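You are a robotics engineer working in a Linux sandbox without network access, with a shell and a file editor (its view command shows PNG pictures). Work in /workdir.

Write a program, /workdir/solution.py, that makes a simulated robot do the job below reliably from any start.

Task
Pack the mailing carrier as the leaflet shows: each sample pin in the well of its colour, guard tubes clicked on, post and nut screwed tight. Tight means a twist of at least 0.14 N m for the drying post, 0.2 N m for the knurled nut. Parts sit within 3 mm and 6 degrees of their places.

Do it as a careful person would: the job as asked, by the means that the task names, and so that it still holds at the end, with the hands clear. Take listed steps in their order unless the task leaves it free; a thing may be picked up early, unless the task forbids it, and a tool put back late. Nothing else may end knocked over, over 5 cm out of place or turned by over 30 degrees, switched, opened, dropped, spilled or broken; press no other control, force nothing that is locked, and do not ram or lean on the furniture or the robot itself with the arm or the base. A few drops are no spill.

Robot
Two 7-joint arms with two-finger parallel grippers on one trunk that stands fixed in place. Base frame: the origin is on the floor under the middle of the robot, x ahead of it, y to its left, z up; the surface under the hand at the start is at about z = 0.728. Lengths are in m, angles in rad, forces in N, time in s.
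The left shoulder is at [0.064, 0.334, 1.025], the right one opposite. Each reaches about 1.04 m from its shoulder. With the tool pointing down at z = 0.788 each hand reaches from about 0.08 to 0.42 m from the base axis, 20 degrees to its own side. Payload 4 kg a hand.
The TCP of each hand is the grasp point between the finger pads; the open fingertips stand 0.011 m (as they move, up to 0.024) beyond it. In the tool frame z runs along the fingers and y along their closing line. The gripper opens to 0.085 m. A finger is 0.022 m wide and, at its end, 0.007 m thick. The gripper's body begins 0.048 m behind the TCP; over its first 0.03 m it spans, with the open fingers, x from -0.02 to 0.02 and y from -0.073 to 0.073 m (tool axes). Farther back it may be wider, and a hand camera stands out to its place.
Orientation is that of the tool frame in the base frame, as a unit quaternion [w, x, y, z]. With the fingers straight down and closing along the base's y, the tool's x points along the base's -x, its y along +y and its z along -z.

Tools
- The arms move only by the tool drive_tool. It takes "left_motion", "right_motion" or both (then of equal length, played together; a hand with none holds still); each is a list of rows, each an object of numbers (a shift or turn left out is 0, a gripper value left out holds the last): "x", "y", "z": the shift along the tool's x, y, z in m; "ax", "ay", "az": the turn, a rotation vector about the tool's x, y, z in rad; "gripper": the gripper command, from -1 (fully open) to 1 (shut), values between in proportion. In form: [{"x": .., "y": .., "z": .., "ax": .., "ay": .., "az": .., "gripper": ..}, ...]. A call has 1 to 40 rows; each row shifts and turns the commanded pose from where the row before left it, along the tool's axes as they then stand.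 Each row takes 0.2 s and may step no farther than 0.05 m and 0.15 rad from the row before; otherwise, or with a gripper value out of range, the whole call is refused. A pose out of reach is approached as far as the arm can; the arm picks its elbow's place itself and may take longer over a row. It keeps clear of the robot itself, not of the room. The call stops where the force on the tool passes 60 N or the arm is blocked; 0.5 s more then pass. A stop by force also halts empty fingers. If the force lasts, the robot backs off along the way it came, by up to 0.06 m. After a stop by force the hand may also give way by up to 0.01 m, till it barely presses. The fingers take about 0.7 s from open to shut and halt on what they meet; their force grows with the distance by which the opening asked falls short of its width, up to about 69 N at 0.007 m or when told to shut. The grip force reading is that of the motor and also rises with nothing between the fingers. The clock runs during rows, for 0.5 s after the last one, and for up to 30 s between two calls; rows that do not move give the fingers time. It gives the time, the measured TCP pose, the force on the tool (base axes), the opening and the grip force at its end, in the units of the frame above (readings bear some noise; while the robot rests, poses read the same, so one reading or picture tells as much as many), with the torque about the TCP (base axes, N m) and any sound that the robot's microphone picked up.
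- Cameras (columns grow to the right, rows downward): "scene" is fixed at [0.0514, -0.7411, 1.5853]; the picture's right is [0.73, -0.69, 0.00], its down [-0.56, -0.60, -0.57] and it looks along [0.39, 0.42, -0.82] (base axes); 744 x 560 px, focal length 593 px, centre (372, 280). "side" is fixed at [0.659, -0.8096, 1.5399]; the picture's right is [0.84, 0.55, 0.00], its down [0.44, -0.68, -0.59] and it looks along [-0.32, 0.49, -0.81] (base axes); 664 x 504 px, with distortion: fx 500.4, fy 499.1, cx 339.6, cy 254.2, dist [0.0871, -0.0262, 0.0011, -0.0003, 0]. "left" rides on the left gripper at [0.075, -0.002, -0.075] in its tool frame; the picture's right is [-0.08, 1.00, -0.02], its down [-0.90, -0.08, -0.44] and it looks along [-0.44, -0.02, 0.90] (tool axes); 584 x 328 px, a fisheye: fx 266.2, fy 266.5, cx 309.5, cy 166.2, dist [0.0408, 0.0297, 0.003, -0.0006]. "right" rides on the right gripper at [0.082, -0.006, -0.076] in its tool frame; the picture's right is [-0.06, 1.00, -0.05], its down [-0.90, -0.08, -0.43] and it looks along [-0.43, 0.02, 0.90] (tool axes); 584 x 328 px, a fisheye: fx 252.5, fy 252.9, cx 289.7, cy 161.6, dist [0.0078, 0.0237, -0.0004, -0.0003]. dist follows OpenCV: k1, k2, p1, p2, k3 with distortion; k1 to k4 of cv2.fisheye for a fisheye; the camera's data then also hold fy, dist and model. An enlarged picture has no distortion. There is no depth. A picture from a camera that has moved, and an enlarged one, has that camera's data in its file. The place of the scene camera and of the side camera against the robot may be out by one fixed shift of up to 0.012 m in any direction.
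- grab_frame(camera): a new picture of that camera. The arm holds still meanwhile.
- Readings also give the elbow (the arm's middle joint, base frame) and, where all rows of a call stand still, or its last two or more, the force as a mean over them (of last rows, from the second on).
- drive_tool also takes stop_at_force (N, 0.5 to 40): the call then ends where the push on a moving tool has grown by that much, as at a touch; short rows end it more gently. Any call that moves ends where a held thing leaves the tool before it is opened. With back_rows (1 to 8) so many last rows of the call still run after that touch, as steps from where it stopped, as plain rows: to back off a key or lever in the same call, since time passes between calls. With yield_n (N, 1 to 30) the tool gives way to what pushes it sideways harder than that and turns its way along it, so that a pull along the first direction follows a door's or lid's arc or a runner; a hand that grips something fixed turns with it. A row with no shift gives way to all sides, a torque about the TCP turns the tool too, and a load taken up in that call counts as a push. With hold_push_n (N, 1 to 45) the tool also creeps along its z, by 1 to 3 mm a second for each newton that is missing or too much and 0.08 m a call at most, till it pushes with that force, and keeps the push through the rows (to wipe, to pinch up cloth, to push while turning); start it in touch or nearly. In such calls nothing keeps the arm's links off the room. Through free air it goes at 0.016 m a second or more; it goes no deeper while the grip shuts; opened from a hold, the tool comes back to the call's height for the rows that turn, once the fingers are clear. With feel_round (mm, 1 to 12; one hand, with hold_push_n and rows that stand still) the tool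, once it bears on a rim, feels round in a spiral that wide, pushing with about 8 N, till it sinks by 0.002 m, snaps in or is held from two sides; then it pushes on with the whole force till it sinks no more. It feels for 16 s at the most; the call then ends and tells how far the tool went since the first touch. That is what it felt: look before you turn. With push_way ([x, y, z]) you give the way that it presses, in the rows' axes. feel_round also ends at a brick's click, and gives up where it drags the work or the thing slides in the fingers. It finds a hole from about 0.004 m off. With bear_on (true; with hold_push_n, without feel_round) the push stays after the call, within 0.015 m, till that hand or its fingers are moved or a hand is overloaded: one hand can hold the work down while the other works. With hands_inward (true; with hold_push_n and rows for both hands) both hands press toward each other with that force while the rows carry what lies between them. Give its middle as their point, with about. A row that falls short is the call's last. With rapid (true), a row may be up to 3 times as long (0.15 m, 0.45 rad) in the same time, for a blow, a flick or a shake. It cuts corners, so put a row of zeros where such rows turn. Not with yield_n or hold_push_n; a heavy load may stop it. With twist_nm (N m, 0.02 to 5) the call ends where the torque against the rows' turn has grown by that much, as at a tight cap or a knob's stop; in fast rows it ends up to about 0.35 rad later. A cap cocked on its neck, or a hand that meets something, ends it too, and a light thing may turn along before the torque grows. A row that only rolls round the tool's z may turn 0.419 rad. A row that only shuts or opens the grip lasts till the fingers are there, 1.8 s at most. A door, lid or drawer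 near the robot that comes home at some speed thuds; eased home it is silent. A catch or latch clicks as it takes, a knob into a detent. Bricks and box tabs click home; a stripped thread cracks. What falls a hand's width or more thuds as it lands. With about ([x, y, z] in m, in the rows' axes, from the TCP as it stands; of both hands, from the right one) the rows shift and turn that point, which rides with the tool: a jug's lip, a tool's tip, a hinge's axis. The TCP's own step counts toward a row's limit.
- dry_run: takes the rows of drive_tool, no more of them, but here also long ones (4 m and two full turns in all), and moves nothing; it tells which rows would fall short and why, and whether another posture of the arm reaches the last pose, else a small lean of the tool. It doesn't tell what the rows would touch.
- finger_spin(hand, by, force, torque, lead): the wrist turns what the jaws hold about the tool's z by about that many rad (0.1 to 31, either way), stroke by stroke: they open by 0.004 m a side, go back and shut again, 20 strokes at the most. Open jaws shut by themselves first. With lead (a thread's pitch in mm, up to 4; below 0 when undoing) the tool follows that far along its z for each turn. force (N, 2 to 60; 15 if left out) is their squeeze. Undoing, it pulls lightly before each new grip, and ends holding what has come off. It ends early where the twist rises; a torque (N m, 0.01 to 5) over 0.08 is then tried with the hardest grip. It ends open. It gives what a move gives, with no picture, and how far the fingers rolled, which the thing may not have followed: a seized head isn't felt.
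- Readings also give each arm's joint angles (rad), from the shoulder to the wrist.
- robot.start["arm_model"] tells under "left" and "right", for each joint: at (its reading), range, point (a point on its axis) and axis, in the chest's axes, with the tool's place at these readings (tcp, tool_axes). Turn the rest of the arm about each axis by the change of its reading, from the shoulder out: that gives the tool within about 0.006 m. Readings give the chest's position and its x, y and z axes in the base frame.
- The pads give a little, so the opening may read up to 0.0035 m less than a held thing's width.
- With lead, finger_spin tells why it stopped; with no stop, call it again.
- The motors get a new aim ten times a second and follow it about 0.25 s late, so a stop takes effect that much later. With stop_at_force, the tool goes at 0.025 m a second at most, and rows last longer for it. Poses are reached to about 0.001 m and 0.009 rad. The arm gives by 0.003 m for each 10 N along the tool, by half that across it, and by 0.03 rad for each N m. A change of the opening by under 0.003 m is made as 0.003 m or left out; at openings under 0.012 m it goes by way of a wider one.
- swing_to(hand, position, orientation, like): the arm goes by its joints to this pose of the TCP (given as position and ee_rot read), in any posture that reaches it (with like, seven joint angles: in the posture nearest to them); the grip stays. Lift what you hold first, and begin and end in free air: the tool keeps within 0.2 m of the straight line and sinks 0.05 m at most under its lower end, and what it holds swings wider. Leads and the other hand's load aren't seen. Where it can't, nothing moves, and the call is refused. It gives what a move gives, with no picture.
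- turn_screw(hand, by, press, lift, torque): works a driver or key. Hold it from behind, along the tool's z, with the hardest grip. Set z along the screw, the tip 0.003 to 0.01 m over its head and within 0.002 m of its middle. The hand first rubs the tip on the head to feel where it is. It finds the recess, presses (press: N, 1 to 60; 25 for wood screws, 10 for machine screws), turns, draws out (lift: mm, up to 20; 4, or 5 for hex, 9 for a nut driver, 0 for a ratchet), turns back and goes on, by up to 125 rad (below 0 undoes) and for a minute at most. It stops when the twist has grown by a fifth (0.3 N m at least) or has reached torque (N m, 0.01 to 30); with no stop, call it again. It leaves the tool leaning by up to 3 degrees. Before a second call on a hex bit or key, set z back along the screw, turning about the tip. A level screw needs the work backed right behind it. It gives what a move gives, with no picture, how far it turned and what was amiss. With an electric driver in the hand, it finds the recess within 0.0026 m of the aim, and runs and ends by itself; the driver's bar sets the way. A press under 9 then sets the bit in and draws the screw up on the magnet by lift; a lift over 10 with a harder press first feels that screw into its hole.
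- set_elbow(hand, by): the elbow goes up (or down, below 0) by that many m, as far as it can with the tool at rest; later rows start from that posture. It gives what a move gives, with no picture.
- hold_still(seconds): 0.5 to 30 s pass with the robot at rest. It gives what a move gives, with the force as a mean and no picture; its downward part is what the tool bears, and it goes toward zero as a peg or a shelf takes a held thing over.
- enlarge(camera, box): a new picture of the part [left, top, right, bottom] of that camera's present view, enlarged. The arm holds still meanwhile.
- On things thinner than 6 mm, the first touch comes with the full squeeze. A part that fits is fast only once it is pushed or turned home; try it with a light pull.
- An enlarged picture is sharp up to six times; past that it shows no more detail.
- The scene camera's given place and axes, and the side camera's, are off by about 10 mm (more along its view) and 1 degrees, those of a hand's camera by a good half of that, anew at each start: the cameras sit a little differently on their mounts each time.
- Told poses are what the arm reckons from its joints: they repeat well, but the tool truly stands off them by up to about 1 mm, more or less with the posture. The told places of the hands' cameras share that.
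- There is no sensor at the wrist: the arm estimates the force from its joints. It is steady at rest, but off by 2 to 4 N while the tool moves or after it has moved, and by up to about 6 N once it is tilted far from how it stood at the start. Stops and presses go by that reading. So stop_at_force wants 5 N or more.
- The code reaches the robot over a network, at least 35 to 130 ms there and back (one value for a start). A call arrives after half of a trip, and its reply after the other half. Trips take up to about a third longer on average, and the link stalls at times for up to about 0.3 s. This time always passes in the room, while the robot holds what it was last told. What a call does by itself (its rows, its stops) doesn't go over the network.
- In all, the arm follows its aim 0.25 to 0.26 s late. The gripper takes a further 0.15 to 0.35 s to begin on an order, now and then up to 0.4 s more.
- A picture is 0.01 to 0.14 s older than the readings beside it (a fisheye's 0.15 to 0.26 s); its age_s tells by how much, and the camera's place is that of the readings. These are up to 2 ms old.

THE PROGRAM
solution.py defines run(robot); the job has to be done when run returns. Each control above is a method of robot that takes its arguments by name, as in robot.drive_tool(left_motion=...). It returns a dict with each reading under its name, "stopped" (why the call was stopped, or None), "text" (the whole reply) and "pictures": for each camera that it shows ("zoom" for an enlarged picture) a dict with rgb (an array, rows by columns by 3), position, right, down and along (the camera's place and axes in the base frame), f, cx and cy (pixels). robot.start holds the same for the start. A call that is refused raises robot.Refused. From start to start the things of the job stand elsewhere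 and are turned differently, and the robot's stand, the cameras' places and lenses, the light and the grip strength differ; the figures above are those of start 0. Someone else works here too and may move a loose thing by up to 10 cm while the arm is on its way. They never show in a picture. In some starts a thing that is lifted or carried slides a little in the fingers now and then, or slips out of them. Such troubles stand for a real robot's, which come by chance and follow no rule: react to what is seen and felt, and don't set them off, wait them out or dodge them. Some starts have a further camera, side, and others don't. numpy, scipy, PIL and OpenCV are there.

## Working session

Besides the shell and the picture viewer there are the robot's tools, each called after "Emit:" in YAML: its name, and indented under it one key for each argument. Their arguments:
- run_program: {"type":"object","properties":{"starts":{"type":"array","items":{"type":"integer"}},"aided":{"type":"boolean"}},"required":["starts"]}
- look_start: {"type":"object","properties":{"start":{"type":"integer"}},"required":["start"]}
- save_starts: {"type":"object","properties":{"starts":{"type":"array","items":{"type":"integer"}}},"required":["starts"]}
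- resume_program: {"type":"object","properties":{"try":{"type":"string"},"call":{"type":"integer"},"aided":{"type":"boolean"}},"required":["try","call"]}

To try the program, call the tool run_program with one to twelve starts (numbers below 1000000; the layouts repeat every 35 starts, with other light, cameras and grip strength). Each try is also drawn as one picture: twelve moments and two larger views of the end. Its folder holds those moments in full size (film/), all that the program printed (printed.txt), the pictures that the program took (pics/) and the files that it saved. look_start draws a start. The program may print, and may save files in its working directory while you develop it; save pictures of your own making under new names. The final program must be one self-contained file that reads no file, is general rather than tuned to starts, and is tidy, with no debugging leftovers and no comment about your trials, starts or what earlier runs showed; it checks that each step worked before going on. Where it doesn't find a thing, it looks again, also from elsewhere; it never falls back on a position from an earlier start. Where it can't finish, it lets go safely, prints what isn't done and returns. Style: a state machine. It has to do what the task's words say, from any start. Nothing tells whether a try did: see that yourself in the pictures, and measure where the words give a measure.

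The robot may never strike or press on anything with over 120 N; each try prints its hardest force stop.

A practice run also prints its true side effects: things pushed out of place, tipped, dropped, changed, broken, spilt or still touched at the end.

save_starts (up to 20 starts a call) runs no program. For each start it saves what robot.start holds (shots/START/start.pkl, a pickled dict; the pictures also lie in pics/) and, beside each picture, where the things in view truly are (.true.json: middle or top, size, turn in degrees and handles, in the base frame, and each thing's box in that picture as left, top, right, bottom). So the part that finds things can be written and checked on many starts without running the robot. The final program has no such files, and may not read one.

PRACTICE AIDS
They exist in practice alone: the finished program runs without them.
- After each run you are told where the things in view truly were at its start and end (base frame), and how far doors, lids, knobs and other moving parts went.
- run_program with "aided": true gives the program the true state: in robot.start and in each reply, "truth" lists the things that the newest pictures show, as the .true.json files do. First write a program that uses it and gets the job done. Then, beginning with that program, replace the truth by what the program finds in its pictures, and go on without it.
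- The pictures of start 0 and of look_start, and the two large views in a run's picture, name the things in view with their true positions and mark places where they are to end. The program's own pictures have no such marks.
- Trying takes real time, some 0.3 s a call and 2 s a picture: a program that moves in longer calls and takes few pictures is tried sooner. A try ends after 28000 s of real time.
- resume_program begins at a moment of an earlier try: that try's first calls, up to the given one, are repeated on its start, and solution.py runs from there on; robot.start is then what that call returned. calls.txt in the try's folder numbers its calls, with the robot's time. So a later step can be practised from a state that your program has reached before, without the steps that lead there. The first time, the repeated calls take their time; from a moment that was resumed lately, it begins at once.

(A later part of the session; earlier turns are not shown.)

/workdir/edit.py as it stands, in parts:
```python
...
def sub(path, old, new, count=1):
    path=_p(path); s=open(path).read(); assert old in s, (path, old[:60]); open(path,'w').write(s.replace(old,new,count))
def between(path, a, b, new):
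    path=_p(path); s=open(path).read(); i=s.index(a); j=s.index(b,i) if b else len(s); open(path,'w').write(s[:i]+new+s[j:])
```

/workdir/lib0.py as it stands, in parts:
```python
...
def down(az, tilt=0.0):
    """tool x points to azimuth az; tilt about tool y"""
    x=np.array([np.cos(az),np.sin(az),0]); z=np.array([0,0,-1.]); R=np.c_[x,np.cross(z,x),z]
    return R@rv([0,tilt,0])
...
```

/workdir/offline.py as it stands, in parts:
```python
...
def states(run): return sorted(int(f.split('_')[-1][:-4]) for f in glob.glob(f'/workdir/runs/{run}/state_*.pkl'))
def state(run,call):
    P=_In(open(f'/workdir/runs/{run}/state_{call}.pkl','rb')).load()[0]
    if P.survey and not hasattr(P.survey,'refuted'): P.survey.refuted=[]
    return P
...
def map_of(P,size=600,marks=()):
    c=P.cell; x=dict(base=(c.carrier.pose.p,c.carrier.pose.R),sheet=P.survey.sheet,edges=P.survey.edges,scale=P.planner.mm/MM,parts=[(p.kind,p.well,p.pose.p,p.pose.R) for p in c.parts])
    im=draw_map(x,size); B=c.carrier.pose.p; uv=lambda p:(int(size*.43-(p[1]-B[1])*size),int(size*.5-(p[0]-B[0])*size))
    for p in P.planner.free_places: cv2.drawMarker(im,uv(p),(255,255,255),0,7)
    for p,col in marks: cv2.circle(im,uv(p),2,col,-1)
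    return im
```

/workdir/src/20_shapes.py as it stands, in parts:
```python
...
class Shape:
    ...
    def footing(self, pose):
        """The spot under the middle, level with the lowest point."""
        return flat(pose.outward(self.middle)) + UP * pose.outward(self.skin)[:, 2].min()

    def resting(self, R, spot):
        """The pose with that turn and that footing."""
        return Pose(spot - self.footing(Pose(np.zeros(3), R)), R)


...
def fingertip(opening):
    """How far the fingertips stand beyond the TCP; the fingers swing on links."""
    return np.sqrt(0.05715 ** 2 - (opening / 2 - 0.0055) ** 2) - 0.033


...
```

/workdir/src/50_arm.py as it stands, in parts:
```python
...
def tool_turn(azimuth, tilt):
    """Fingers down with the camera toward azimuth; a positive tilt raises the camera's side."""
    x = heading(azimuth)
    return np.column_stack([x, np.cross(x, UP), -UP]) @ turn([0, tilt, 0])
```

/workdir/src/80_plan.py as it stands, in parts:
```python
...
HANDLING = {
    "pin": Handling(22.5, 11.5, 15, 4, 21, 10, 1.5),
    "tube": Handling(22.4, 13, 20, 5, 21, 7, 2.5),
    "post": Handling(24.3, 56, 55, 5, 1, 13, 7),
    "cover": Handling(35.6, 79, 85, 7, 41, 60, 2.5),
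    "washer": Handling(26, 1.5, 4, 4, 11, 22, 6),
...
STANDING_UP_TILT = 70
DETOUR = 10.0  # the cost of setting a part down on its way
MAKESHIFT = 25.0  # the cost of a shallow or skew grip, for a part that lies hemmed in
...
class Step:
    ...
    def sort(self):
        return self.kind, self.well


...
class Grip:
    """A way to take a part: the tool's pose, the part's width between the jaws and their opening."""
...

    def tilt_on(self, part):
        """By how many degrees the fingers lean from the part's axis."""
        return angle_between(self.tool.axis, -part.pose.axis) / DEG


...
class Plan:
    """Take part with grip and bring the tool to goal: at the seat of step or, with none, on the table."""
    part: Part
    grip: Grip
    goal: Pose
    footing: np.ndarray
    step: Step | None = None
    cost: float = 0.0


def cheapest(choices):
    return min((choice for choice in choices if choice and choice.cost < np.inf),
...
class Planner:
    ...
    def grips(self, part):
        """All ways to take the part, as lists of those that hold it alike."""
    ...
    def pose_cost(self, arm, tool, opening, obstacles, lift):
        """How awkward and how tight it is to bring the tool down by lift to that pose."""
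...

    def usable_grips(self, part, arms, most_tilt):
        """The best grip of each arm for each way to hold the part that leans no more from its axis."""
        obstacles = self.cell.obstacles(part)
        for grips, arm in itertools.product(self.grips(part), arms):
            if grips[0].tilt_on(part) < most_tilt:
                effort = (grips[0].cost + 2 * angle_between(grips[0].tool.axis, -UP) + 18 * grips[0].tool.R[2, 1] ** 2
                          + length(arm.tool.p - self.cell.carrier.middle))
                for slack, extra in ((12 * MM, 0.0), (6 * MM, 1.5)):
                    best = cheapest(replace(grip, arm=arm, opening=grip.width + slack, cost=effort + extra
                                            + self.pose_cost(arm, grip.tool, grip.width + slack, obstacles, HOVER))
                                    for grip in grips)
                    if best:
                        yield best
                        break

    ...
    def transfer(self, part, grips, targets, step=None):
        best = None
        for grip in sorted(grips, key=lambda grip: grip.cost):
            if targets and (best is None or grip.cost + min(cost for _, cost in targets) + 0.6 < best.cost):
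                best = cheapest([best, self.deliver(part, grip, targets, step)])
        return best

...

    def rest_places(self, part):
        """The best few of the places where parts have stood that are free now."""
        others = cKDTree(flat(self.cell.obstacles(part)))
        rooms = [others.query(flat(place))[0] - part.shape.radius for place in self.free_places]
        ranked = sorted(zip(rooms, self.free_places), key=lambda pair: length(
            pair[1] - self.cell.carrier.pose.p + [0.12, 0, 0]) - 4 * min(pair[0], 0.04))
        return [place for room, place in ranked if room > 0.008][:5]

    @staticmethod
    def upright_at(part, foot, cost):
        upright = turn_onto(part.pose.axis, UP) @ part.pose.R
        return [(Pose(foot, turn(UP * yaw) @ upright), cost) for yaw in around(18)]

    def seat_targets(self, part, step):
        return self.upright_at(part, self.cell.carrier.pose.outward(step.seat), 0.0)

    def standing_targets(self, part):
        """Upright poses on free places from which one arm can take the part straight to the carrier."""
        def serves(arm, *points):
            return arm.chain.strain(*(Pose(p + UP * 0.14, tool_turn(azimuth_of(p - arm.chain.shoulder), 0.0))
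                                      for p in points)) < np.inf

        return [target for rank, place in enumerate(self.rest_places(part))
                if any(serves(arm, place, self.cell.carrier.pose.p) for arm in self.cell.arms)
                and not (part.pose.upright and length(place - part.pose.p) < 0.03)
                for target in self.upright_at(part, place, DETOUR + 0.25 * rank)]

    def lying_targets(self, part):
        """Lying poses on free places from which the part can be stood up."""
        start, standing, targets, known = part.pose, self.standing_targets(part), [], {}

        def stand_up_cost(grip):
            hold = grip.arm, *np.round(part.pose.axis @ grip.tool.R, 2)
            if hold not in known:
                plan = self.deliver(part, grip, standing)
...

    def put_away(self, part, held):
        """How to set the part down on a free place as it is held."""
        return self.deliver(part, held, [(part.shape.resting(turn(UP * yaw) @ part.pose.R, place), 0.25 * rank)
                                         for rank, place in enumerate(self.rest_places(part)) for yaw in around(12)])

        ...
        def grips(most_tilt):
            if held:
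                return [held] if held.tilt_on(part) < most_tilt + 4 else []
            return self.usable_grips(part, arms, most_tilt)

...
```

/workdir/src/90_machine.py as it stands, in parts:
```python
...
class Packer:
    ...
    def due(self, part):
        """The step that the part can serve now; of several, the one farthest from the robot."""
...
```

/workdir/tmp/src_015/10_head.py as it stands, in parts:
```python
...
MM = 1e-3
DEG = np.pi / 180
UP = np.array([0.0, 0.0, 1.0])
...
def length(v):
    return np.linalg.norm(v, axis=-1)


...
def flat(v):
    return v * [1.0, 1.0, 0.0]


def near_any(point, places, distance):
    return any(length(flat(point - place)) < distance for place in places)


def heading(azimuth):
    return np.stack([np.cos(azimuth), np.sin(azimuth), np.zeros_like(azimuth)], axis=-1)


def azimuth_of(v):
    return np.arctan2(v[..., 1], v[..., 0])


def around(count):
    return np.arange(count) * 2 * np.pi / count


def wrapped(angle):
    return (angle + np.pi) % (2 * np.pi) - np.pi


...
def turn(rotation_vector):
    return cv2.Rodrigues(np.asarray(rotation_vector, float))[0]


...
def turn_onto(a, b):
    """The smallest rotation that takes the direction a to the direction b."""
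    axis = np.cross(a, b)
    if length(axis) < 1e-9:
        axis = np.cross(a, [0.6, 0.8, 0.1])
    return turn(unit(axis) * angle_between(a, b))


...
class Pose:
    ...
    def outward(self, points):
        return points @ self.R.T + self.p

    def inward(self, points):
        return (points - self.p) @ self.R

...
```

```bash
cd /workdir && cat src/40_search.py; sed -n 92,147p src/30_vision.py
```

```text
# ---------------------------------------------------------------------------------------------
# Finding things in pictures
# ---------------------------------------------------------------------------------------------

STANDING = [np.eye(3)]
LYING = [turn_onto(UP, axis) for axis in heading(around(36))]
LEANING = [turn_onto(UP, unit(axis + UP * rise)) for axis in heading(around(30)) for rise in (-0.45, 0.45, 1.2)]
UPSIDE_DOWN = [turn([np.pi, 0, 0])]


def edge_directions(image, grain):
    """Per pixel, the doubled angle of the edge's normal as a vector; it is short where no edge is."""
    gx, gy = (cv2.Sobel(image, -1, *order) / 8 for order in ((1, 0), (0, 1)))
    xx, yy, xy = ((a * b).sum(axis=2) for a, b in ((gx, gx), (gy, gy), (gx, gy)))
    scale = xx + yy + (1.5 * grain) ** 2 + 0.2 * cv2.GaussianBlur(xx + yy, (0, 0), 3)
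    return (xx - yy) / scale, 2 * xy / scale


def likely_poses(picture, shape, turns, centre, half):
    """Poses of the shape, resting within half of centre, at which its outline matches; best first."""
    eye, cell = picture.camera.p, max(0.7 * MM, shape.radius / 55, picture.pixel_size(centre))
    poses = [shape.resting(R, centre) for R in turns]
    outlines = [shape.edges(pose, eye) for pose in poses]

    def nearness(heights, level):
        return np.exp(-((heights - level) / (9 * MM)) ** 2)

    heights = outlines[0][0][:, 2]
    anchor = flat(centre) + UP * max(heights[::10], key=lambda level: nearness(heights, level).sum())
    plan, places = picture.plan_view(anchor, half + shape.reach + 8 * MM, cell)
    fields, scores = edge_directions(plan, picture.grain), []
    for points, tangents in outlines:
        laid = on_level(eye, points, anchor[2])
        runs = on_level(eye, points + 1e-4 * tangents, anchor[2]) - laid
        along, weights = azimuth_of(runs), length(runs) * nearness(points[:, 2], anchor[2])
        columns, rows = np.round((laid - anchor)[:, :2] / cell).astype(int).T
        reach = np.abs([columns, rows]).max()
        kernels = np.zeros((2, 2 * reach + 1, 2 * reach + 1), np.float32)
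        for kernel, wave in zip(kernels, (np.cos, np.sin)):
            np.add.at(kernel, (rows + reach, columns + reach), -wave(2 * along) * weights / weights.sum())
        scores.append(sum(cv2.filter2D(image, -1, kernel, borderType=cv2.BORDER_CONSTANT)
                          for image, kernel in zip(fields, kernels)))
    best = np.max(scores, axis=0) * (np.abs(places - anchor).max(axis=2) < half)
    peaks = zip(*np.nonzero((best > 0.33) & (best == cv2.dilate(best, np.ones((13, 13))))))
    return [(best[at], poses[np.argmax([score[at] for score in scores])].shifted(places[at] - anchor))
            for at in sorted(peaks, key=lambda at: -best[at])]


def spot_carrier(picture, shape, centre, half, levels, sixths=1, least_support=0.6):
    """Finds the base at one of the levels above centre, trying so many sixths of a turn."""
    turns = [turn(UP * yaw) for yaw in around(48)[:8 * sixths]]
    matches = [match for level in levels
               for match in likely_poses(picture, shape, turns, centre + UP * level, half)[:2]]
    for _, guess in sorted(matches, key=lambda match: -match[0])[:4]:
        fit = fit_pose(picture, shape, guess, [0.02] * 3 + [0.02, 0.02, 0.2], search=3.5 * MM)
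        if fit.support > least_support and fit.shown > 0.5:
            return fit.pose
    return None


def facing(picture, pose, radius, height):
    """Points of a ring round a part's axis, on the side that the camera sees."""
    side = azimuth_of(pose.inward(picture.camera.p))
    return pose.outward(radius * heading(side + np.linspace(-1, 1, 15)) + UP * height)


def cap_evidence(picture, tube, pose):
    """On what share of its girth a tube at that pose shows a white cap next to its clear body."""
    rings = np.array([facing(picture, pose, tube.radius, share * tube.height)
                      for share in (0.94, 0.88, 0.79, 0.68)])
    if picture.shows(rings).mean() < 0.6:
        return 0.0
    red = sample(picture.smooth, picture.pixels(rings))[..., 0]
    return float(np.mean(red[:2].min(axis=0) > 1.04 * red[2:].max(axis=0) + 2))


def mouth_evidence(picture, tube, pose):
    """How plainly the top of a standing tube shows the ring of its wall, as a share of its brightness."""
    rings = np.linspace(0.5, 0.84, 9)[:, None, None] * tube.radius * heading(around(96))
    colours = sample(picture.smooth, picture.pixels(pose.outward(rings + UP * tube.height * pose.upright)))
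    sectors = colours.reshape(9, 8, 12, 3).mean(axis=2)
    bends = length(sectors[4:] - 2 * sectors[2:-2] + sectors[:-4]).max(axis=0)
    return float(np.median(bends) / length(colours).mean())


def paint_evidence(picture, shape, pose, hue, saturation):
    """What share of the middle of a part at that pose shows its colour; an empty well's does not."""
    hues, saturations = picture.hues_at(pose.outward(0.55 * shape.radius * heading(around(24)) + shape.middle))
    return float(np.mean((hue_gap(hues, hue) < 25) & (saturations > 0.4 * saturation)))


def fit_resting(picture, shape, guess, thorough=False, screens=()):
    """Measures a part that rests at about guess: plumb or level, unless the picture says otherwise."""
    axis = unit(flat(guess.axis)) if guess.lying else UP * np.sign(guess.axis[2])
    square = guess.turned(turn_onto(guess.axis, axis), guess.outward(shape.middle))
    offsets = [np.zeros(3), *(2 * MM * heading(around(6) + azimuth_of(axis)) if thorough else ())]
    options = {"search": (1.5 if guess.lying else 2.5) * MM, "screens": screens}
    shifts = [6 * MM, 6 * MM, 8 * MM]
    held = best_fit(picture, shape, map(square.shifted, offsets), shifts + [1e-4, 1e-4, 0.2], **options)
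    if held.support > 0.9:
        return held
    free = best_fit(picture, shape, [guess, held.pose][:1 + thorough], shifts + [0.2] * 3, **options)
    return free if free.support > held.support + 0.07 else held


def fit_held(picture, shape, in_hand, squash):
    """Measures a part between the fingers, squashed across them by that share of its width."""
    tool = picture.tool
    pinch, pressed = tool.outward(UP * 0.018), np.eye(3) - squash * np.outer(tool.R[:, 1], tool.R[:, 1])
    guesses = ((tool @ in_hand).turned(pressed @ turn(tool.R[:, 1] * swing * DEG), pinch).shifted(-UP * slide * MM)
               for swing in sorted(range(-32, 33, 8), key=abs) for slide in (0, 3, -3, 6, 9))
    fit = best_fit(picture, shape, guesses, [4 * MM, 1 * MM, 4 * MM, 0.01, 0.2, 0.01], 0.7, axes=tool.R)
    relaxed = fit.pose.turned(np.linalg.inv(pressed), pinch)
    return replace(fit, pose=Pose(relaxed.p, turn(turn_vector(relaxed.R))))


def fit_lying_tube(picture, tube, guess, screens):
    """Finds the cap's end of a tube that lies at about guess, and measures the tube. None if no cap shows."""
    def capped(pose):
        return cap_evidence(picture, tube, pose)

    ends = (guess, guess @ Pose(UP * tube.height, UPSIDE_DOWN[0]))
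    guess = max((end.shifted(end.axis * slide * MM) for slide in sorted(range(-6, 7), key=abs) for end in ends),
                key=capped)
    fit = fit_resting(picture, tube, guess, True, screens) if capped(guess) > 0.4 else None
    return fit if fit and capped(fit.pose) > 0.55 else None


def fit_collar(picture, nut, fit):
    """A standing nut's collar shows only when it is on top, so that way up counts if it fits nearly as well."""
    other = fit_resting(picture, nut, fit.pose @ Pose(UP * 1.26 * nut.height, UPSIDE_DOWN[0]))
    below, on_top = (fit, other) if fit.pose.upright else (other, fit)
    return on_top if on_top.support > 0.8 * below.support else below


def tint(picture, shape, pose, points):
    """The hue (degrees) and saturation of those of the shape's points that show; NaN if none does."""
    points = pose.outward(points[~shape.hides(points, pose.inward(picture.camera.p))])
    points = points[picture.shows(points)]
    if len(points) < 5:
        return np.nan, np.nan
    hue, saturation = picture.hues_at(points)
    vivid = saturation >= np.median(saturation)
    return middle_hue(hue[vivid]), float(np.median(saturation[vivid]))


def middle_hue(hues):
    """The median of hues, with the seam of the colour circle laid at cyan, which no part has."""
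    return np.nanmedian((np.asarray(hues) + 180) % 360 - 180, axis=0)


def well_hues(picture, shape, pose):
    return np.array([tint(picture, shape, pose, well.skin())[0] for well in shape.lathes[1:7]])


def hue_gap(a, b):
    return np.abs((np.subtract(a, b) + 180) % 360 - 180)


        at = np.arange(len(pixels)), best
        bend = np.minimum(before[at] - 2 * here[at] + after[at], -1e-6)
        return steps[2:-2][best] + np.clip(0.25 * (before[at] - after[at]) / bend, -1, 1), distinct[at]


@dataclass
class Fit:
    pose: Pose
    support: float
    shown: float


def match_edges(picture, shape, pose, screens, window):
    """The shape's edges that should show, and by how many windows the picture's lie off them."""
    points, tangents = shape.edges(pose, picture.camera.p)
    shown = picture.shows(points)
    for screen in screens:
        shown &= ~screen.hides(points, picture.camera.p)
    if shown.sum() < 20:
        return None
    points, tangents = points[shown], tangents[shown]
    pixels = picture.pixels(points)
    runs = picture.pixels(points + 1e-5 * tangents) - pixels
    normals = unit(runs)[:, ::-1] * [1, -1]
    offsets, distinct = picture.nearest_edges(pixels, normals, window)
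    slopes = np.stack([((picture.pixels(points + 1e-5 * way) - pixels) * normals).sum(axis=1) / 1e-5
                       for way in np.eye(3)], axis=1)
    return points, slopes / window, offsets / window, distinct, length(runs), shown


def fit_pose(picture, shape, guess, play, axes=np.eye(3), search=2.5 * MM, screens=()):
    """Moves the shape from guess until its edges lie on those in the picture.

    play holds how far it may plausibly be shifted along, and turned about, the three axes.
    screens are parts that may stand in front of it.
    """
    pose, moved, firmness = guess, np.zeros(6), np.diag(1 / np.square(play))
    size = picture.pixel_size(guess.outward(shape.middle)) if picture else 0.0
    for stage in (0, 0.2, 0.4, 0.6, 0.8, 1, 1):
        reach = search ** (1 - stage) * (0.3 * MM) ** stage
        match = size > 0 and match_edges(picture, shape, pose, screens, max(reach / size, 1.5 ** (2 - stage)))
        if not match:
            return Fit(guess, 0.0, 0.0)
        points, slopes, offsets, distinct, runs, shown = match
        middle = pose.outward(shape.middle)
        jacobian = np.hstack([slopes @ axes, np.cross(points - middle, slopes) @ axes])
        misses = offsets
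        for spread in np.linspace(0.7, 0.25, 5):
            weighted = jacobian.T * distinct ** 2 / (spread ** 2 + misses ** 2) / 8
            step = np.linalg.solve(weighted @ jacobian + firmness, weighted @ offsets - firmness @ moved)
            misses = offsets - jacobian @ step
        pose = pose.turned(turn(axes @ step[3:]), middle).shifted(axes @ step[:3])
        moved += step
    return Fit(pose, float(np.average((distinct > 0) & (np.abs(misses) < 0.6), weights=runs)), float(shown.mean()))
```

```bash
cd /workdir && cat edit.py && cp -r src tmp/src_017 && python - <<'E'
from edit import *
between('80_plan','    def grips(self, part):','    def pose_cost(self','''    def upright_grips(self, part):
        """The ways to take a part that stands on either end, as lists of those that hold it alike."""
        rule, up = HANDLING[part.kind], part.pose.axis * np.sign(part.pose.axis[2])
        lowest = rule.lowest_pad * self.mm - part.shape.height / 2 if part.pose.upright else -7 * MM
        for tilt in np.radians([0, 10, -10, 20, -20, 30, 40, 50] if part.pose.upright else [-25, -31, -37]):
            point = part.middle + up * (lowest + MM * (4 * np.cos(tilt) + 11 * abs(np.sin(tilt))))
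            yield [Grip.biting(point, turn_onto(UP, up) @ tool_turn(azimuth, tilt), 4 * MM, rule.width * self.mm)
                   for azimuth in around(24)]

    def lying_grips(self, part, makeshift):
        """The ways to take a part that lies: squarely or, as a makeshift, askew or with the very fingertips."""
        rule, axis, skin, ground = HANDLING[part.kind], part.pose.axis, part.skin, part.footing[2]
        pinch, width = part.pose.outward(UP * rule.pinch_lying * self.mm), rule.width * self.mm

        def grip(R, point, span, deepest, cost):
            corner = 11 * MM * abs(R[2, 0]) + (span / 2 + 9 * MM) * abs(R[2, 1])
            bite = min((corner - (point[2] - ground - 1.2 * MM)) / R[2, 2], deepest)
            return Grip.biting(point, R, bite, span, cost + MAKESHIFT * (bite < -MM) + max(-bite / MM, 0.0) ** 2)

        if not makeshift:
            ways = [(0, tilt, 0, pinch, width) for tilt in (0, 15, -22, -29, 30, -35, 45, 55)]
            ways += [(0, tilt, roll, pinch, width) for tilt in (0, 20, 32, -30) for roll in (-17, 17, -24, 24)]
            if part.kind == "tube":
                ways += [(90, tilt, 0, part.middle, part.shape.height) for tilt in (0, -15, 15, 30, 45, 55)]
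            for (*angles, point, span), half_turn in itertools.product(ways, (0, np.pi)):
                aside, tilt, roll = np.radians(angles)
                R = turn(axis * roll) @ tool_turn(azimuth_of(axis) + aside + half_turn, tilt)
                yield [grip(R, point, span, 6 * MM, 0.0)]

''')
E
cp tmp/src_017/80_plan.py src/80_plan.py
cat > tmp/t24.py <<'E'
import numpy as np
# bite of present regular ways on a tube
for tilt in (0,20,32,-30):
    print(tilt,[ (roll,round((10-11*abs(np.sin(np.radians(tilt)))*np.cos(np.radians(roll))-20.2*np.sin(np.radians(roll)))/np.cos(np.radians(roll))/np.cos(np.radians(tilt)),1)) for roll in (0,10,17,24,32)])
E
python tmp/t24.py; grep -h "plan tube" runs/017_*/spy.txt | grep -v None.cpu | awk '{for(i=1;i<=NF;i++) if($i=="tilt") print $(i+1), ($(i+3)>37?"end":"")}' | sort -n | uniq -c | tr '\n' ';'
```

```text
def _p(path): return '/workdir/'+(path if '.' in path else f'src/{path}.py')
def sub(path, old, new, count=1):
    path=_p(path); s=open(path).read(); assert old in s, (path, old[:60]); open(path,'w').write(s.replace(old,new,count))
def between(path, a, b, new):
    path=_p(path); s=open(path).read(); i=s.index(a); j=s.index(b,i) if b else len(s); open(path,'w').write(s[:i]+new+s[j:])
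0 [(0, np.float64(10.0)), (10, np.float64(6.6)), (17, np.float64(4.3)), (24, np.float64(2.0)), (32, np.float64(-0.8))]
20 [(0, np.float64(6.6)), (10, np.float64(3.0)), (17, np.float64(0.6)), (24, np.float64(-1.9)), (32, np.float64(-4.9))]
32 [(0, np.float64(4.9)), (10, np.float64(0.9)), (17, np.float64(-1.8)), (24, np.float64(-4.6)), (32, np.float64(-7.9))]
-30 [(0, np.float64(5.2)), (10, np.float64(1.3)), (17, np.float64(-1.4)), (24, np.float64(-4.1)), (32, np.float64(-7.3))]
     54 -35 ;    252 -29 ;      9 -28 ;     47 -27 ;     47 -22 ;      1 -4 ;    170 0 ;     53 0 end;     52 10 ;     25 15 ;     45 15 end;      1 19 ;      3 20 ;      5 30 ;     28 30 end;     37 45 ;      4 45 end;      5 55 ;
```

```bash
cd /workdir && python - <<'E'
from edit import *
between('80_plan','    def grips(self, part):','    def pose_cost(self','''    def standing_grips(self, part):
        """The ways to take a part that stands on either end, as lists of those that hold it alike."""
        rule, up = HANDLING[part.kind], part.pose.axis * np.sign(part.pose.axis[2])
        lowest = rule.lowest_pad * self.mm - part.shape.height / 2 if part.pose.upright else -7 * MM
        for tilt in np.radians([0, 10, -10, 20, -20, 30, 40, 50] if part.pose.upright else [-25, -31, -37]):
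            point = part.middle + up * (lowest + MM * (4 * np.cos(tilt) + 11 * abs(np.sin(tilt))))
            yield [Grip.round(point, turn_onto(UP, up) @ tool_turn(azimuth, tilt), 4 * MM, rule.width * self.mm)
                   for azimuth in around(24)]

    def square_grips(self, part):
        """The ways to take a lying part squarely by its sides or, a tube, by its ends."""
        rule, axis, ground = HANDLING[part.kind], part.pose.axis, part.footing[2]
        pinch, width = part.pose.outward(UP * rule.pinch_lying * self.mm), rule.width * self.mm
        ways = [(0, tilt, 0, pinch, width) for tilt in (0, 15, -22, -29, 30, -35, 45, 55)]
        ways += [(0, tilt, roll, pinch, width) for tilt in (0, 20, 32, -30) for roll in (-17, 17, -24, 24)]
        if part.kind == "tube":
            ways += [(90, tilt, 0, part.middle, part.shape.height) for tilt in (0, -15, 15, 30, 45, 55)]
        for (*angles, point, span), half_turn in itertools.product(ways, (0, np.pi)):
            aside, tilt, roll = np.radians(angles)
            R = turn(axis * roll) @ tool_turn(azimuth_of(axis) + aside + half_turn, tilt)
            yield [Grip.round(point, R, 6 * MM, span, ground)]

    def makeshift_grips(self, part):
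        """The ways to take a lying part askew or with the very fingertips."""
        axis, skin, ground = part.pose.axis, part.skin, part.footing[2]
        pinch = part.pose.outward(UP * HANDLING[part.kind].pinch_lying * self.mm)
        ways = [(0, 0, bite, pinch + axis * along * MM) for bite in (4, 0.5, -1.5) for along in (0, -5, 5)]
        ways += [(tilt, 0, 5, part.middle) for tilt in (15, 28, 40, 52)]
        ways += [(0, roll, 5, part.middle) for roll in (-16, 16, -24, 24, -32, 32)]
        for (tilt, roll, bite, point), aside in itertools.product(ways, around(24)):
            R = turn(axis * roll * DEG) @ tool_turn(azimuth_of(axis) + aside, tilt * DEG)
            x, y, _ = Pose(point, R).inward(skin).T
            low, high = np.percentile(y[np.abs(x) < 13 * MM], [0, 100])
            grip = Grip.round(point + R[:, 1] * (low + high) / 2, R, bite * MM, high - low, ground)
            if grip.bite > -1.6 * MM:
                yield [replace(grip, cost=MAKESHIFT + 5 + 3 * abs(np.sin(2 * aside)) - grip.bite / MM)]

''')
sub('80_plan','''    def usable_grips(self, part, arms, most_tilt):
        """The best grip of each arm for each way to hold the part that leans no more from its axis."""
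        obstacles = self.cell.obstacles(part)
        for grips, arm in itertools.product(self.grips(part), arms):
''','''    def usable_grips(self, part, arms, most_tilt=180, makeshift=False):
        """The best grip of each arm for each way to hold the part that leans no more from its axis."""
        obstacles = self.cell.obstacles(part)
        ways = (self.makeshift_grips if makeshift else self.square_grips) if part.pose.lying else self.standing_grips
        for grips, arm in itertools.product(ways(part), arms):
''')
between('80_plan','@dataclass\nclass Grip:','    def tilt_on','''@dataclass
class Grip:
    """A way to take a part: the tool's pose, the part's width, how far the tips reach round it, the opening."""
    tool: Pose
    width: float
    bite: float
    opening: float = 0.0
    arm: Arm | None = None
    cost: float = 0.0

    @classmethod
    def round(cls, point, R, bite, width, ground=0.0):
        """The grip with the fingertips that far beyond point, or as far as the ground lets them."""
        corner = 11 * MM * abs(R[2, 0]) + (width / 2 + 9 * MM) * abs(R[2, 1])
        bite = min((ground + 1.2 * MM + corner - point[2]) / R[2, 2], bite)
        return cls(Pose(point + R[:, 2] * (bite - fingertip(width)), R), width, bite)

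''')
between('80_plan','    def rest_places(self, part):','    @staticmethod\n    def upright_at','''    def rest_places(self, part):
        """The best few of the places where the part can be set down."""
        if part.kind == "cover":
            return self.wide_places(part)
        others = cKDTree(flat(self.cell.obstacles(part)))
        rooms = [others.query(flat(place))[0] - part.shape.radius for place in self.free_places]
        ranked = sorted(zip(rooms, self.free_places), key=lambda pair: length(
            pair[1] - self.cell.carrier.pose.p + [0.12, 0, 0]) - 4 * min(pair[0], 0.04))
        return [place for room, place in ranked if room > 0.008][:5]

    def wide_places(self, part):
        """Places for a wide part: on the bare table amid the work, or with its rim borne by a mat or rack."""
        cell, radius, places = self.cell, part.shape.radius, []
        amid = flat(np.array([*self.free_places, *(other.middle for other in (cell.carrier, *cell.parts))]))
        spots = np.vstack([amid, list(itertools.product(*map(np.arange, amid.min(axis=0)[:2], amid.max(axis=0),
                                                             [0.008] * 2), [0.0]))])
        sides = heading(around(36)).T
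        inside = ((amid @ sides).max(axis=0) - spots @ sides).min(axis=1)
        low = cell.clutter[:, 2] < cell.table + 0.025
        edges, others = cell.clutter[low], np.delete(cell.obstacles(part), np.nonzero(low), axis=0)
        rooms = cKDTree(flat(others)).query(spots)[0] - radius
        for i in sorted(np.nonzero((rooms > 0.008) & (inside >= 0))[0], key=lambda i: -min(rooms[i], inside[i])):
            away = length(flat(edges) - spots[i]) - radius
            borne = edges[np.abs(away) < 4 * MM]
            angles = np.sort(azimuth_of(borne - spots[i]))
            if near_any(spots[i], places, 0.04):
                continue
            if (away < 6 * MM).sum() < 5 and (inside[i] > 0.03 or near_any(spots[i], self.free_places[-1:], MM)):
                places.append(spots[i] + UP * cell.table)
            elif len(borne) > 7 and np.diff(angles, append=angles[0] + 2 * np.pi).max() < 140 * DEG:
                places.append(spots[i] + UP * np.median(borne[:, 2]))
        return places

''')
between('80_plan','    def put_away(self, part, held):',None,'''    def put_away(self, part, grips, places):
        """How to set the part down the way up that it is, on one of the places; the earlier, the better."""
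        return self.transfer(part, grips, [(part.shape.resting(turn(UP * yaw) @ part.pose.R, place), DETOUR + rank)
                                           for rank, place in enumerate(places) for yaw in around(12)])

    def make_room(self, part):
        """How to move a neighbour out of the way, so that the part can be taken properly."""
        cell = self.cell

        def helps(other, place):
            start, other.pose = other.pose, other.shape.resting(other.pose.R, place)
            found, other.pose = any(self.usable_grips(part, cell.arms)), start
            return found

        for other in sorted(cell.parts, key=lambda other: length(other.middle - part.middle)):
            if other is not part and other.support and helps(other, np.zeros(3)) and not helps(other, other.footing):
                places = [place for place in self.rest_places(other) if helps(other, place)]
                plan = self.put_away(other, self.usable_grips(other, cell.arms), places)
                if plan:
                    return replace(plan, in_the_way=True)
        return None

    def plan(self, part, step, arms, held=None):
        """How to bring the part nearer to its step's seat, with one of the arms or in the grip held."""
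        def grips(most_tilt):
            if held:
                return [held] if held.tilt_on(part) < most_tilt + 4 else []
            return list(self.usable_grips(part, arms, most_tilt))

        direct = self.transfer(part, grips(HANDLING[part.kind].tilt_at_seat), self.seat_targets(part, step), step)
        upright = direct or self.transfer(part, grips(STANDING_UP_TILT), self.standing_targets(part))
        if upright or (part.pose.upright and not held):
            return upright
        any_grips = grips(180) or list(self.usable_grips(part, arms, makeshift=True))
        return self.transfer(part, any_grips, self.lying_targets(part)) if any_grips else None


''')
sub('80_plan','''    step: Step | None = None
    cost: float = 0.0

''','''    step: Step | None = None
    cost: float = 0.0
    in_the_way: bool = False

''')
E
cat > tmp/t25.py <<'E'
exec(open('/workdir/offline.py').read())
def show(p): return p and f"{p.part.kind} {p.grip.arm.side} tilt {np.arcsin(p.grip.tool.R[2,0])/DEG:.0f} roll {np.arcsin(p.grip.tool.R[2,1])/DEG:.0f} w {p.grip.width*1e3:.0f}/{p.grip.opening*1e3:.0f} bite {p.grip.bite*1e3:.1f} cost {p.grip.cost:.1f} {p.cost:.1f} to {np.round(p.footing,3)}"
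if __name__=='__main__':
  ims=[]
  for s,c in ((13,827),(20,696),(23,732)):
    run=f'017_start{s}'; c=min(x for x in states(run) if x>=c); P=state(run,c); cell=P.cell
    t=[p for p in cell.parts if p.kind=='tube' and p.support][0]; cov=[p for p in cell.parts if p.kind=='cover'][0]
    t0=time.time(); print(s,show(P.planner.plan(t,P.due(t),cell.arms)),round(time.time()-t0,1))
    t0=time.time(); W=P.planner.rest_places(cov); print(len(W),[round((w[2]-cell.table)*1e3) for w in W],round(time.time()-t0,1))
    t0=time.time(); print(show(P.planner.make_room(t)),round(time.time()-t0,1))
    ims.append(map_of(P,600,[(p,(255,0,255)) for p in W]))
  Image.fromarray(np.hstack(ims)).save('tmp/maps.png')
E
python tmp/t25.py
```

```text
13 tube right tilt 52 roll 0 w 42/54 bite 3.1 cost 34.4 57.7 to [ 0.518 -0.087  0.74 ] 5.6
14 [15, 0, 15, 0, 0, 14, 0, 15, 0, 8, 0, 14, 0, 0] 0.2
cover right tilt 30 roll -0 w 37/49 bite 4.0 cost 1.7 12.2 to [0.479 0.176 0.755] 0.5
20 tube right tilt 0 roll -32 w 23/35 bite -0.6 cost 38.8 62.2 to [ 0.525 -0.13   0.724] 5.1
15 [14, 14, 14, 14, 14, 0, 15, 14, 13, 0, 14, 14, 0, 9, 15] 0.1
cover right tilt 30 roll 0 w 37/49 bite 4.0 cost 1.7 12.2 to [0.477 0.065 0.737] 0.5
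23 tube left tilt 52 roll 0 w 38/50 bite 1.9 cost 33.8 57.7 to [ 0.508 -0.065  0.741] 4.3
17 [0, 14, 0, 0, 0, 6, 13, 0, 0, 0, 6, 14, 0, 0, 0, 0, 12] 0.2
cover left tilt 30 roll 0 w 35/47 bite 4.0 cost 1.6 12.1 to [ 0.521 -0.057  0.74 ] 0.7
```

View /workdir/tmp/maps.png

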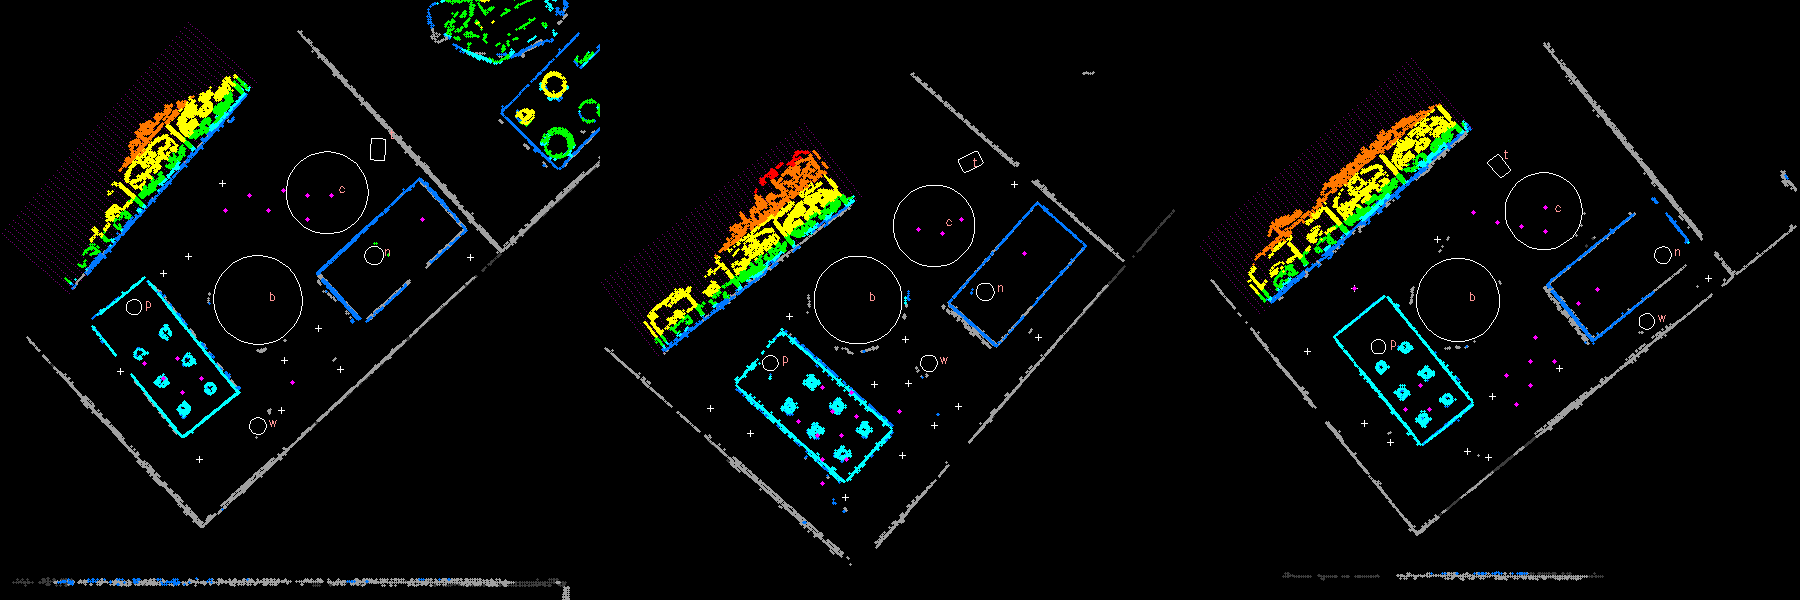

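```bash
cd /workdir && python - <<'E'
from edit import *
between('80_plan','    def wide_places(self, part):','    @staticmethod\n    def upright_at','''    def wide_places(self, part):
        """Places for a wide part, the safest first: on the bare table amid the work, or across a mat or rack."""
        cell, radius, rated, places = self.cell, part.shape.radius, [], []
        work = np.array([*self.free_places, *(other.middle for other in (cell.carrier, *cell.parts))])
        low = np.nonzero(cell.clutter[:, 2] < cell.table + 0.025)
        edges, others = cell.clutter[low], cKDTree(flat(np.delete(cell.obstacles(part), low, axis=0)))
        for x, y in itertools.product(*map(np.arange, work.min(axis=0), work.max(axis=0), (0.008, 0.008))):
            spot = np.array([x, y, cell.table])
            room, away = others.query(flat(spot))[0] - radius, length(flat(edges - spot)) - radius
            bearing = edges[np.abs(away) < 4 * MM]
            if (away < 6 * MM).sum() < 5:
                rated.append((min(room, depth_within(work, spot, 0) - 0.025), spot))
            elif len(bearing):
                spot[2] = np.percentile(bearing[:, 2], 70)
                bearing = bearing[np.abs(bearing[:, 2] - spot[2]) < 2.5 * MM]
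                rated.append((min(room, depth_within(bearing, spot, 2) - 0.015), spot))
        for margin, spot in sorted(rated, key=lambda pair: -pair[0]):
            if margin > 8 * MM and not near_any(spot, places, 0.04):
                places.append(spot)
        return places

''')
sub('10_head','''def wrapped(angle):''','''def depth_within(points, spot, strays):
    """How far spot lies inside the points' outline, seen from above, with so many left out on each side."""
    reaches = np.sort((points - spot) @ heading(around(36)).T, axis=0)
    return reaches[-1 - strays].min() if len(points) > strays else -np.inf


def wrapped(angle):''')
E
python tmp/t25.py
```

```text
13 tube right tilt 52 roll 0 w 42/54 bite 3.1 cost 34.4 57.7 to [ 0.518 -0.087  0.74 ] 5.8
12 [0, 15, 16, 0, 0, 8, 0, 15, 15, 15, 0, 0] 1.1
cover right tilt 30 roll -0 w 37/49 bite 4.0 cost 1.7 12.1 to [ 0.791 -0.048  0.74 ] 1.4
20 tube right tilt 0 roll -32 w 23/35 bite -0.6 cost 38.8 62.2 to [ 0.525 -0.13   0.724] 4.9
9 [15, 0, 15, 9, 15, 14, 15, 0, 0] 0.9
cover right tilt 30 roll 0 w 37/49 bite 4.0 cost 1.7 12.2 to [0.501 0.089 0.738] 1.2
23 tube left tilt 52 roll 0 w 38/50 bite 1.9 cost 33.8 57.7 to [ 0.508 -0.065  0.741] 4.4
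16 [0, 0, 0, 15, 0, 0, 6, 15, 7, 16, 0, 0, 0, 0, 12, 0] 0.9
cover left tilt 30 roll 0 w 35/47 bite 4.0 cost 1.6 12.1 to [ 0.529 -0.049  0.74 ] 1.4
```

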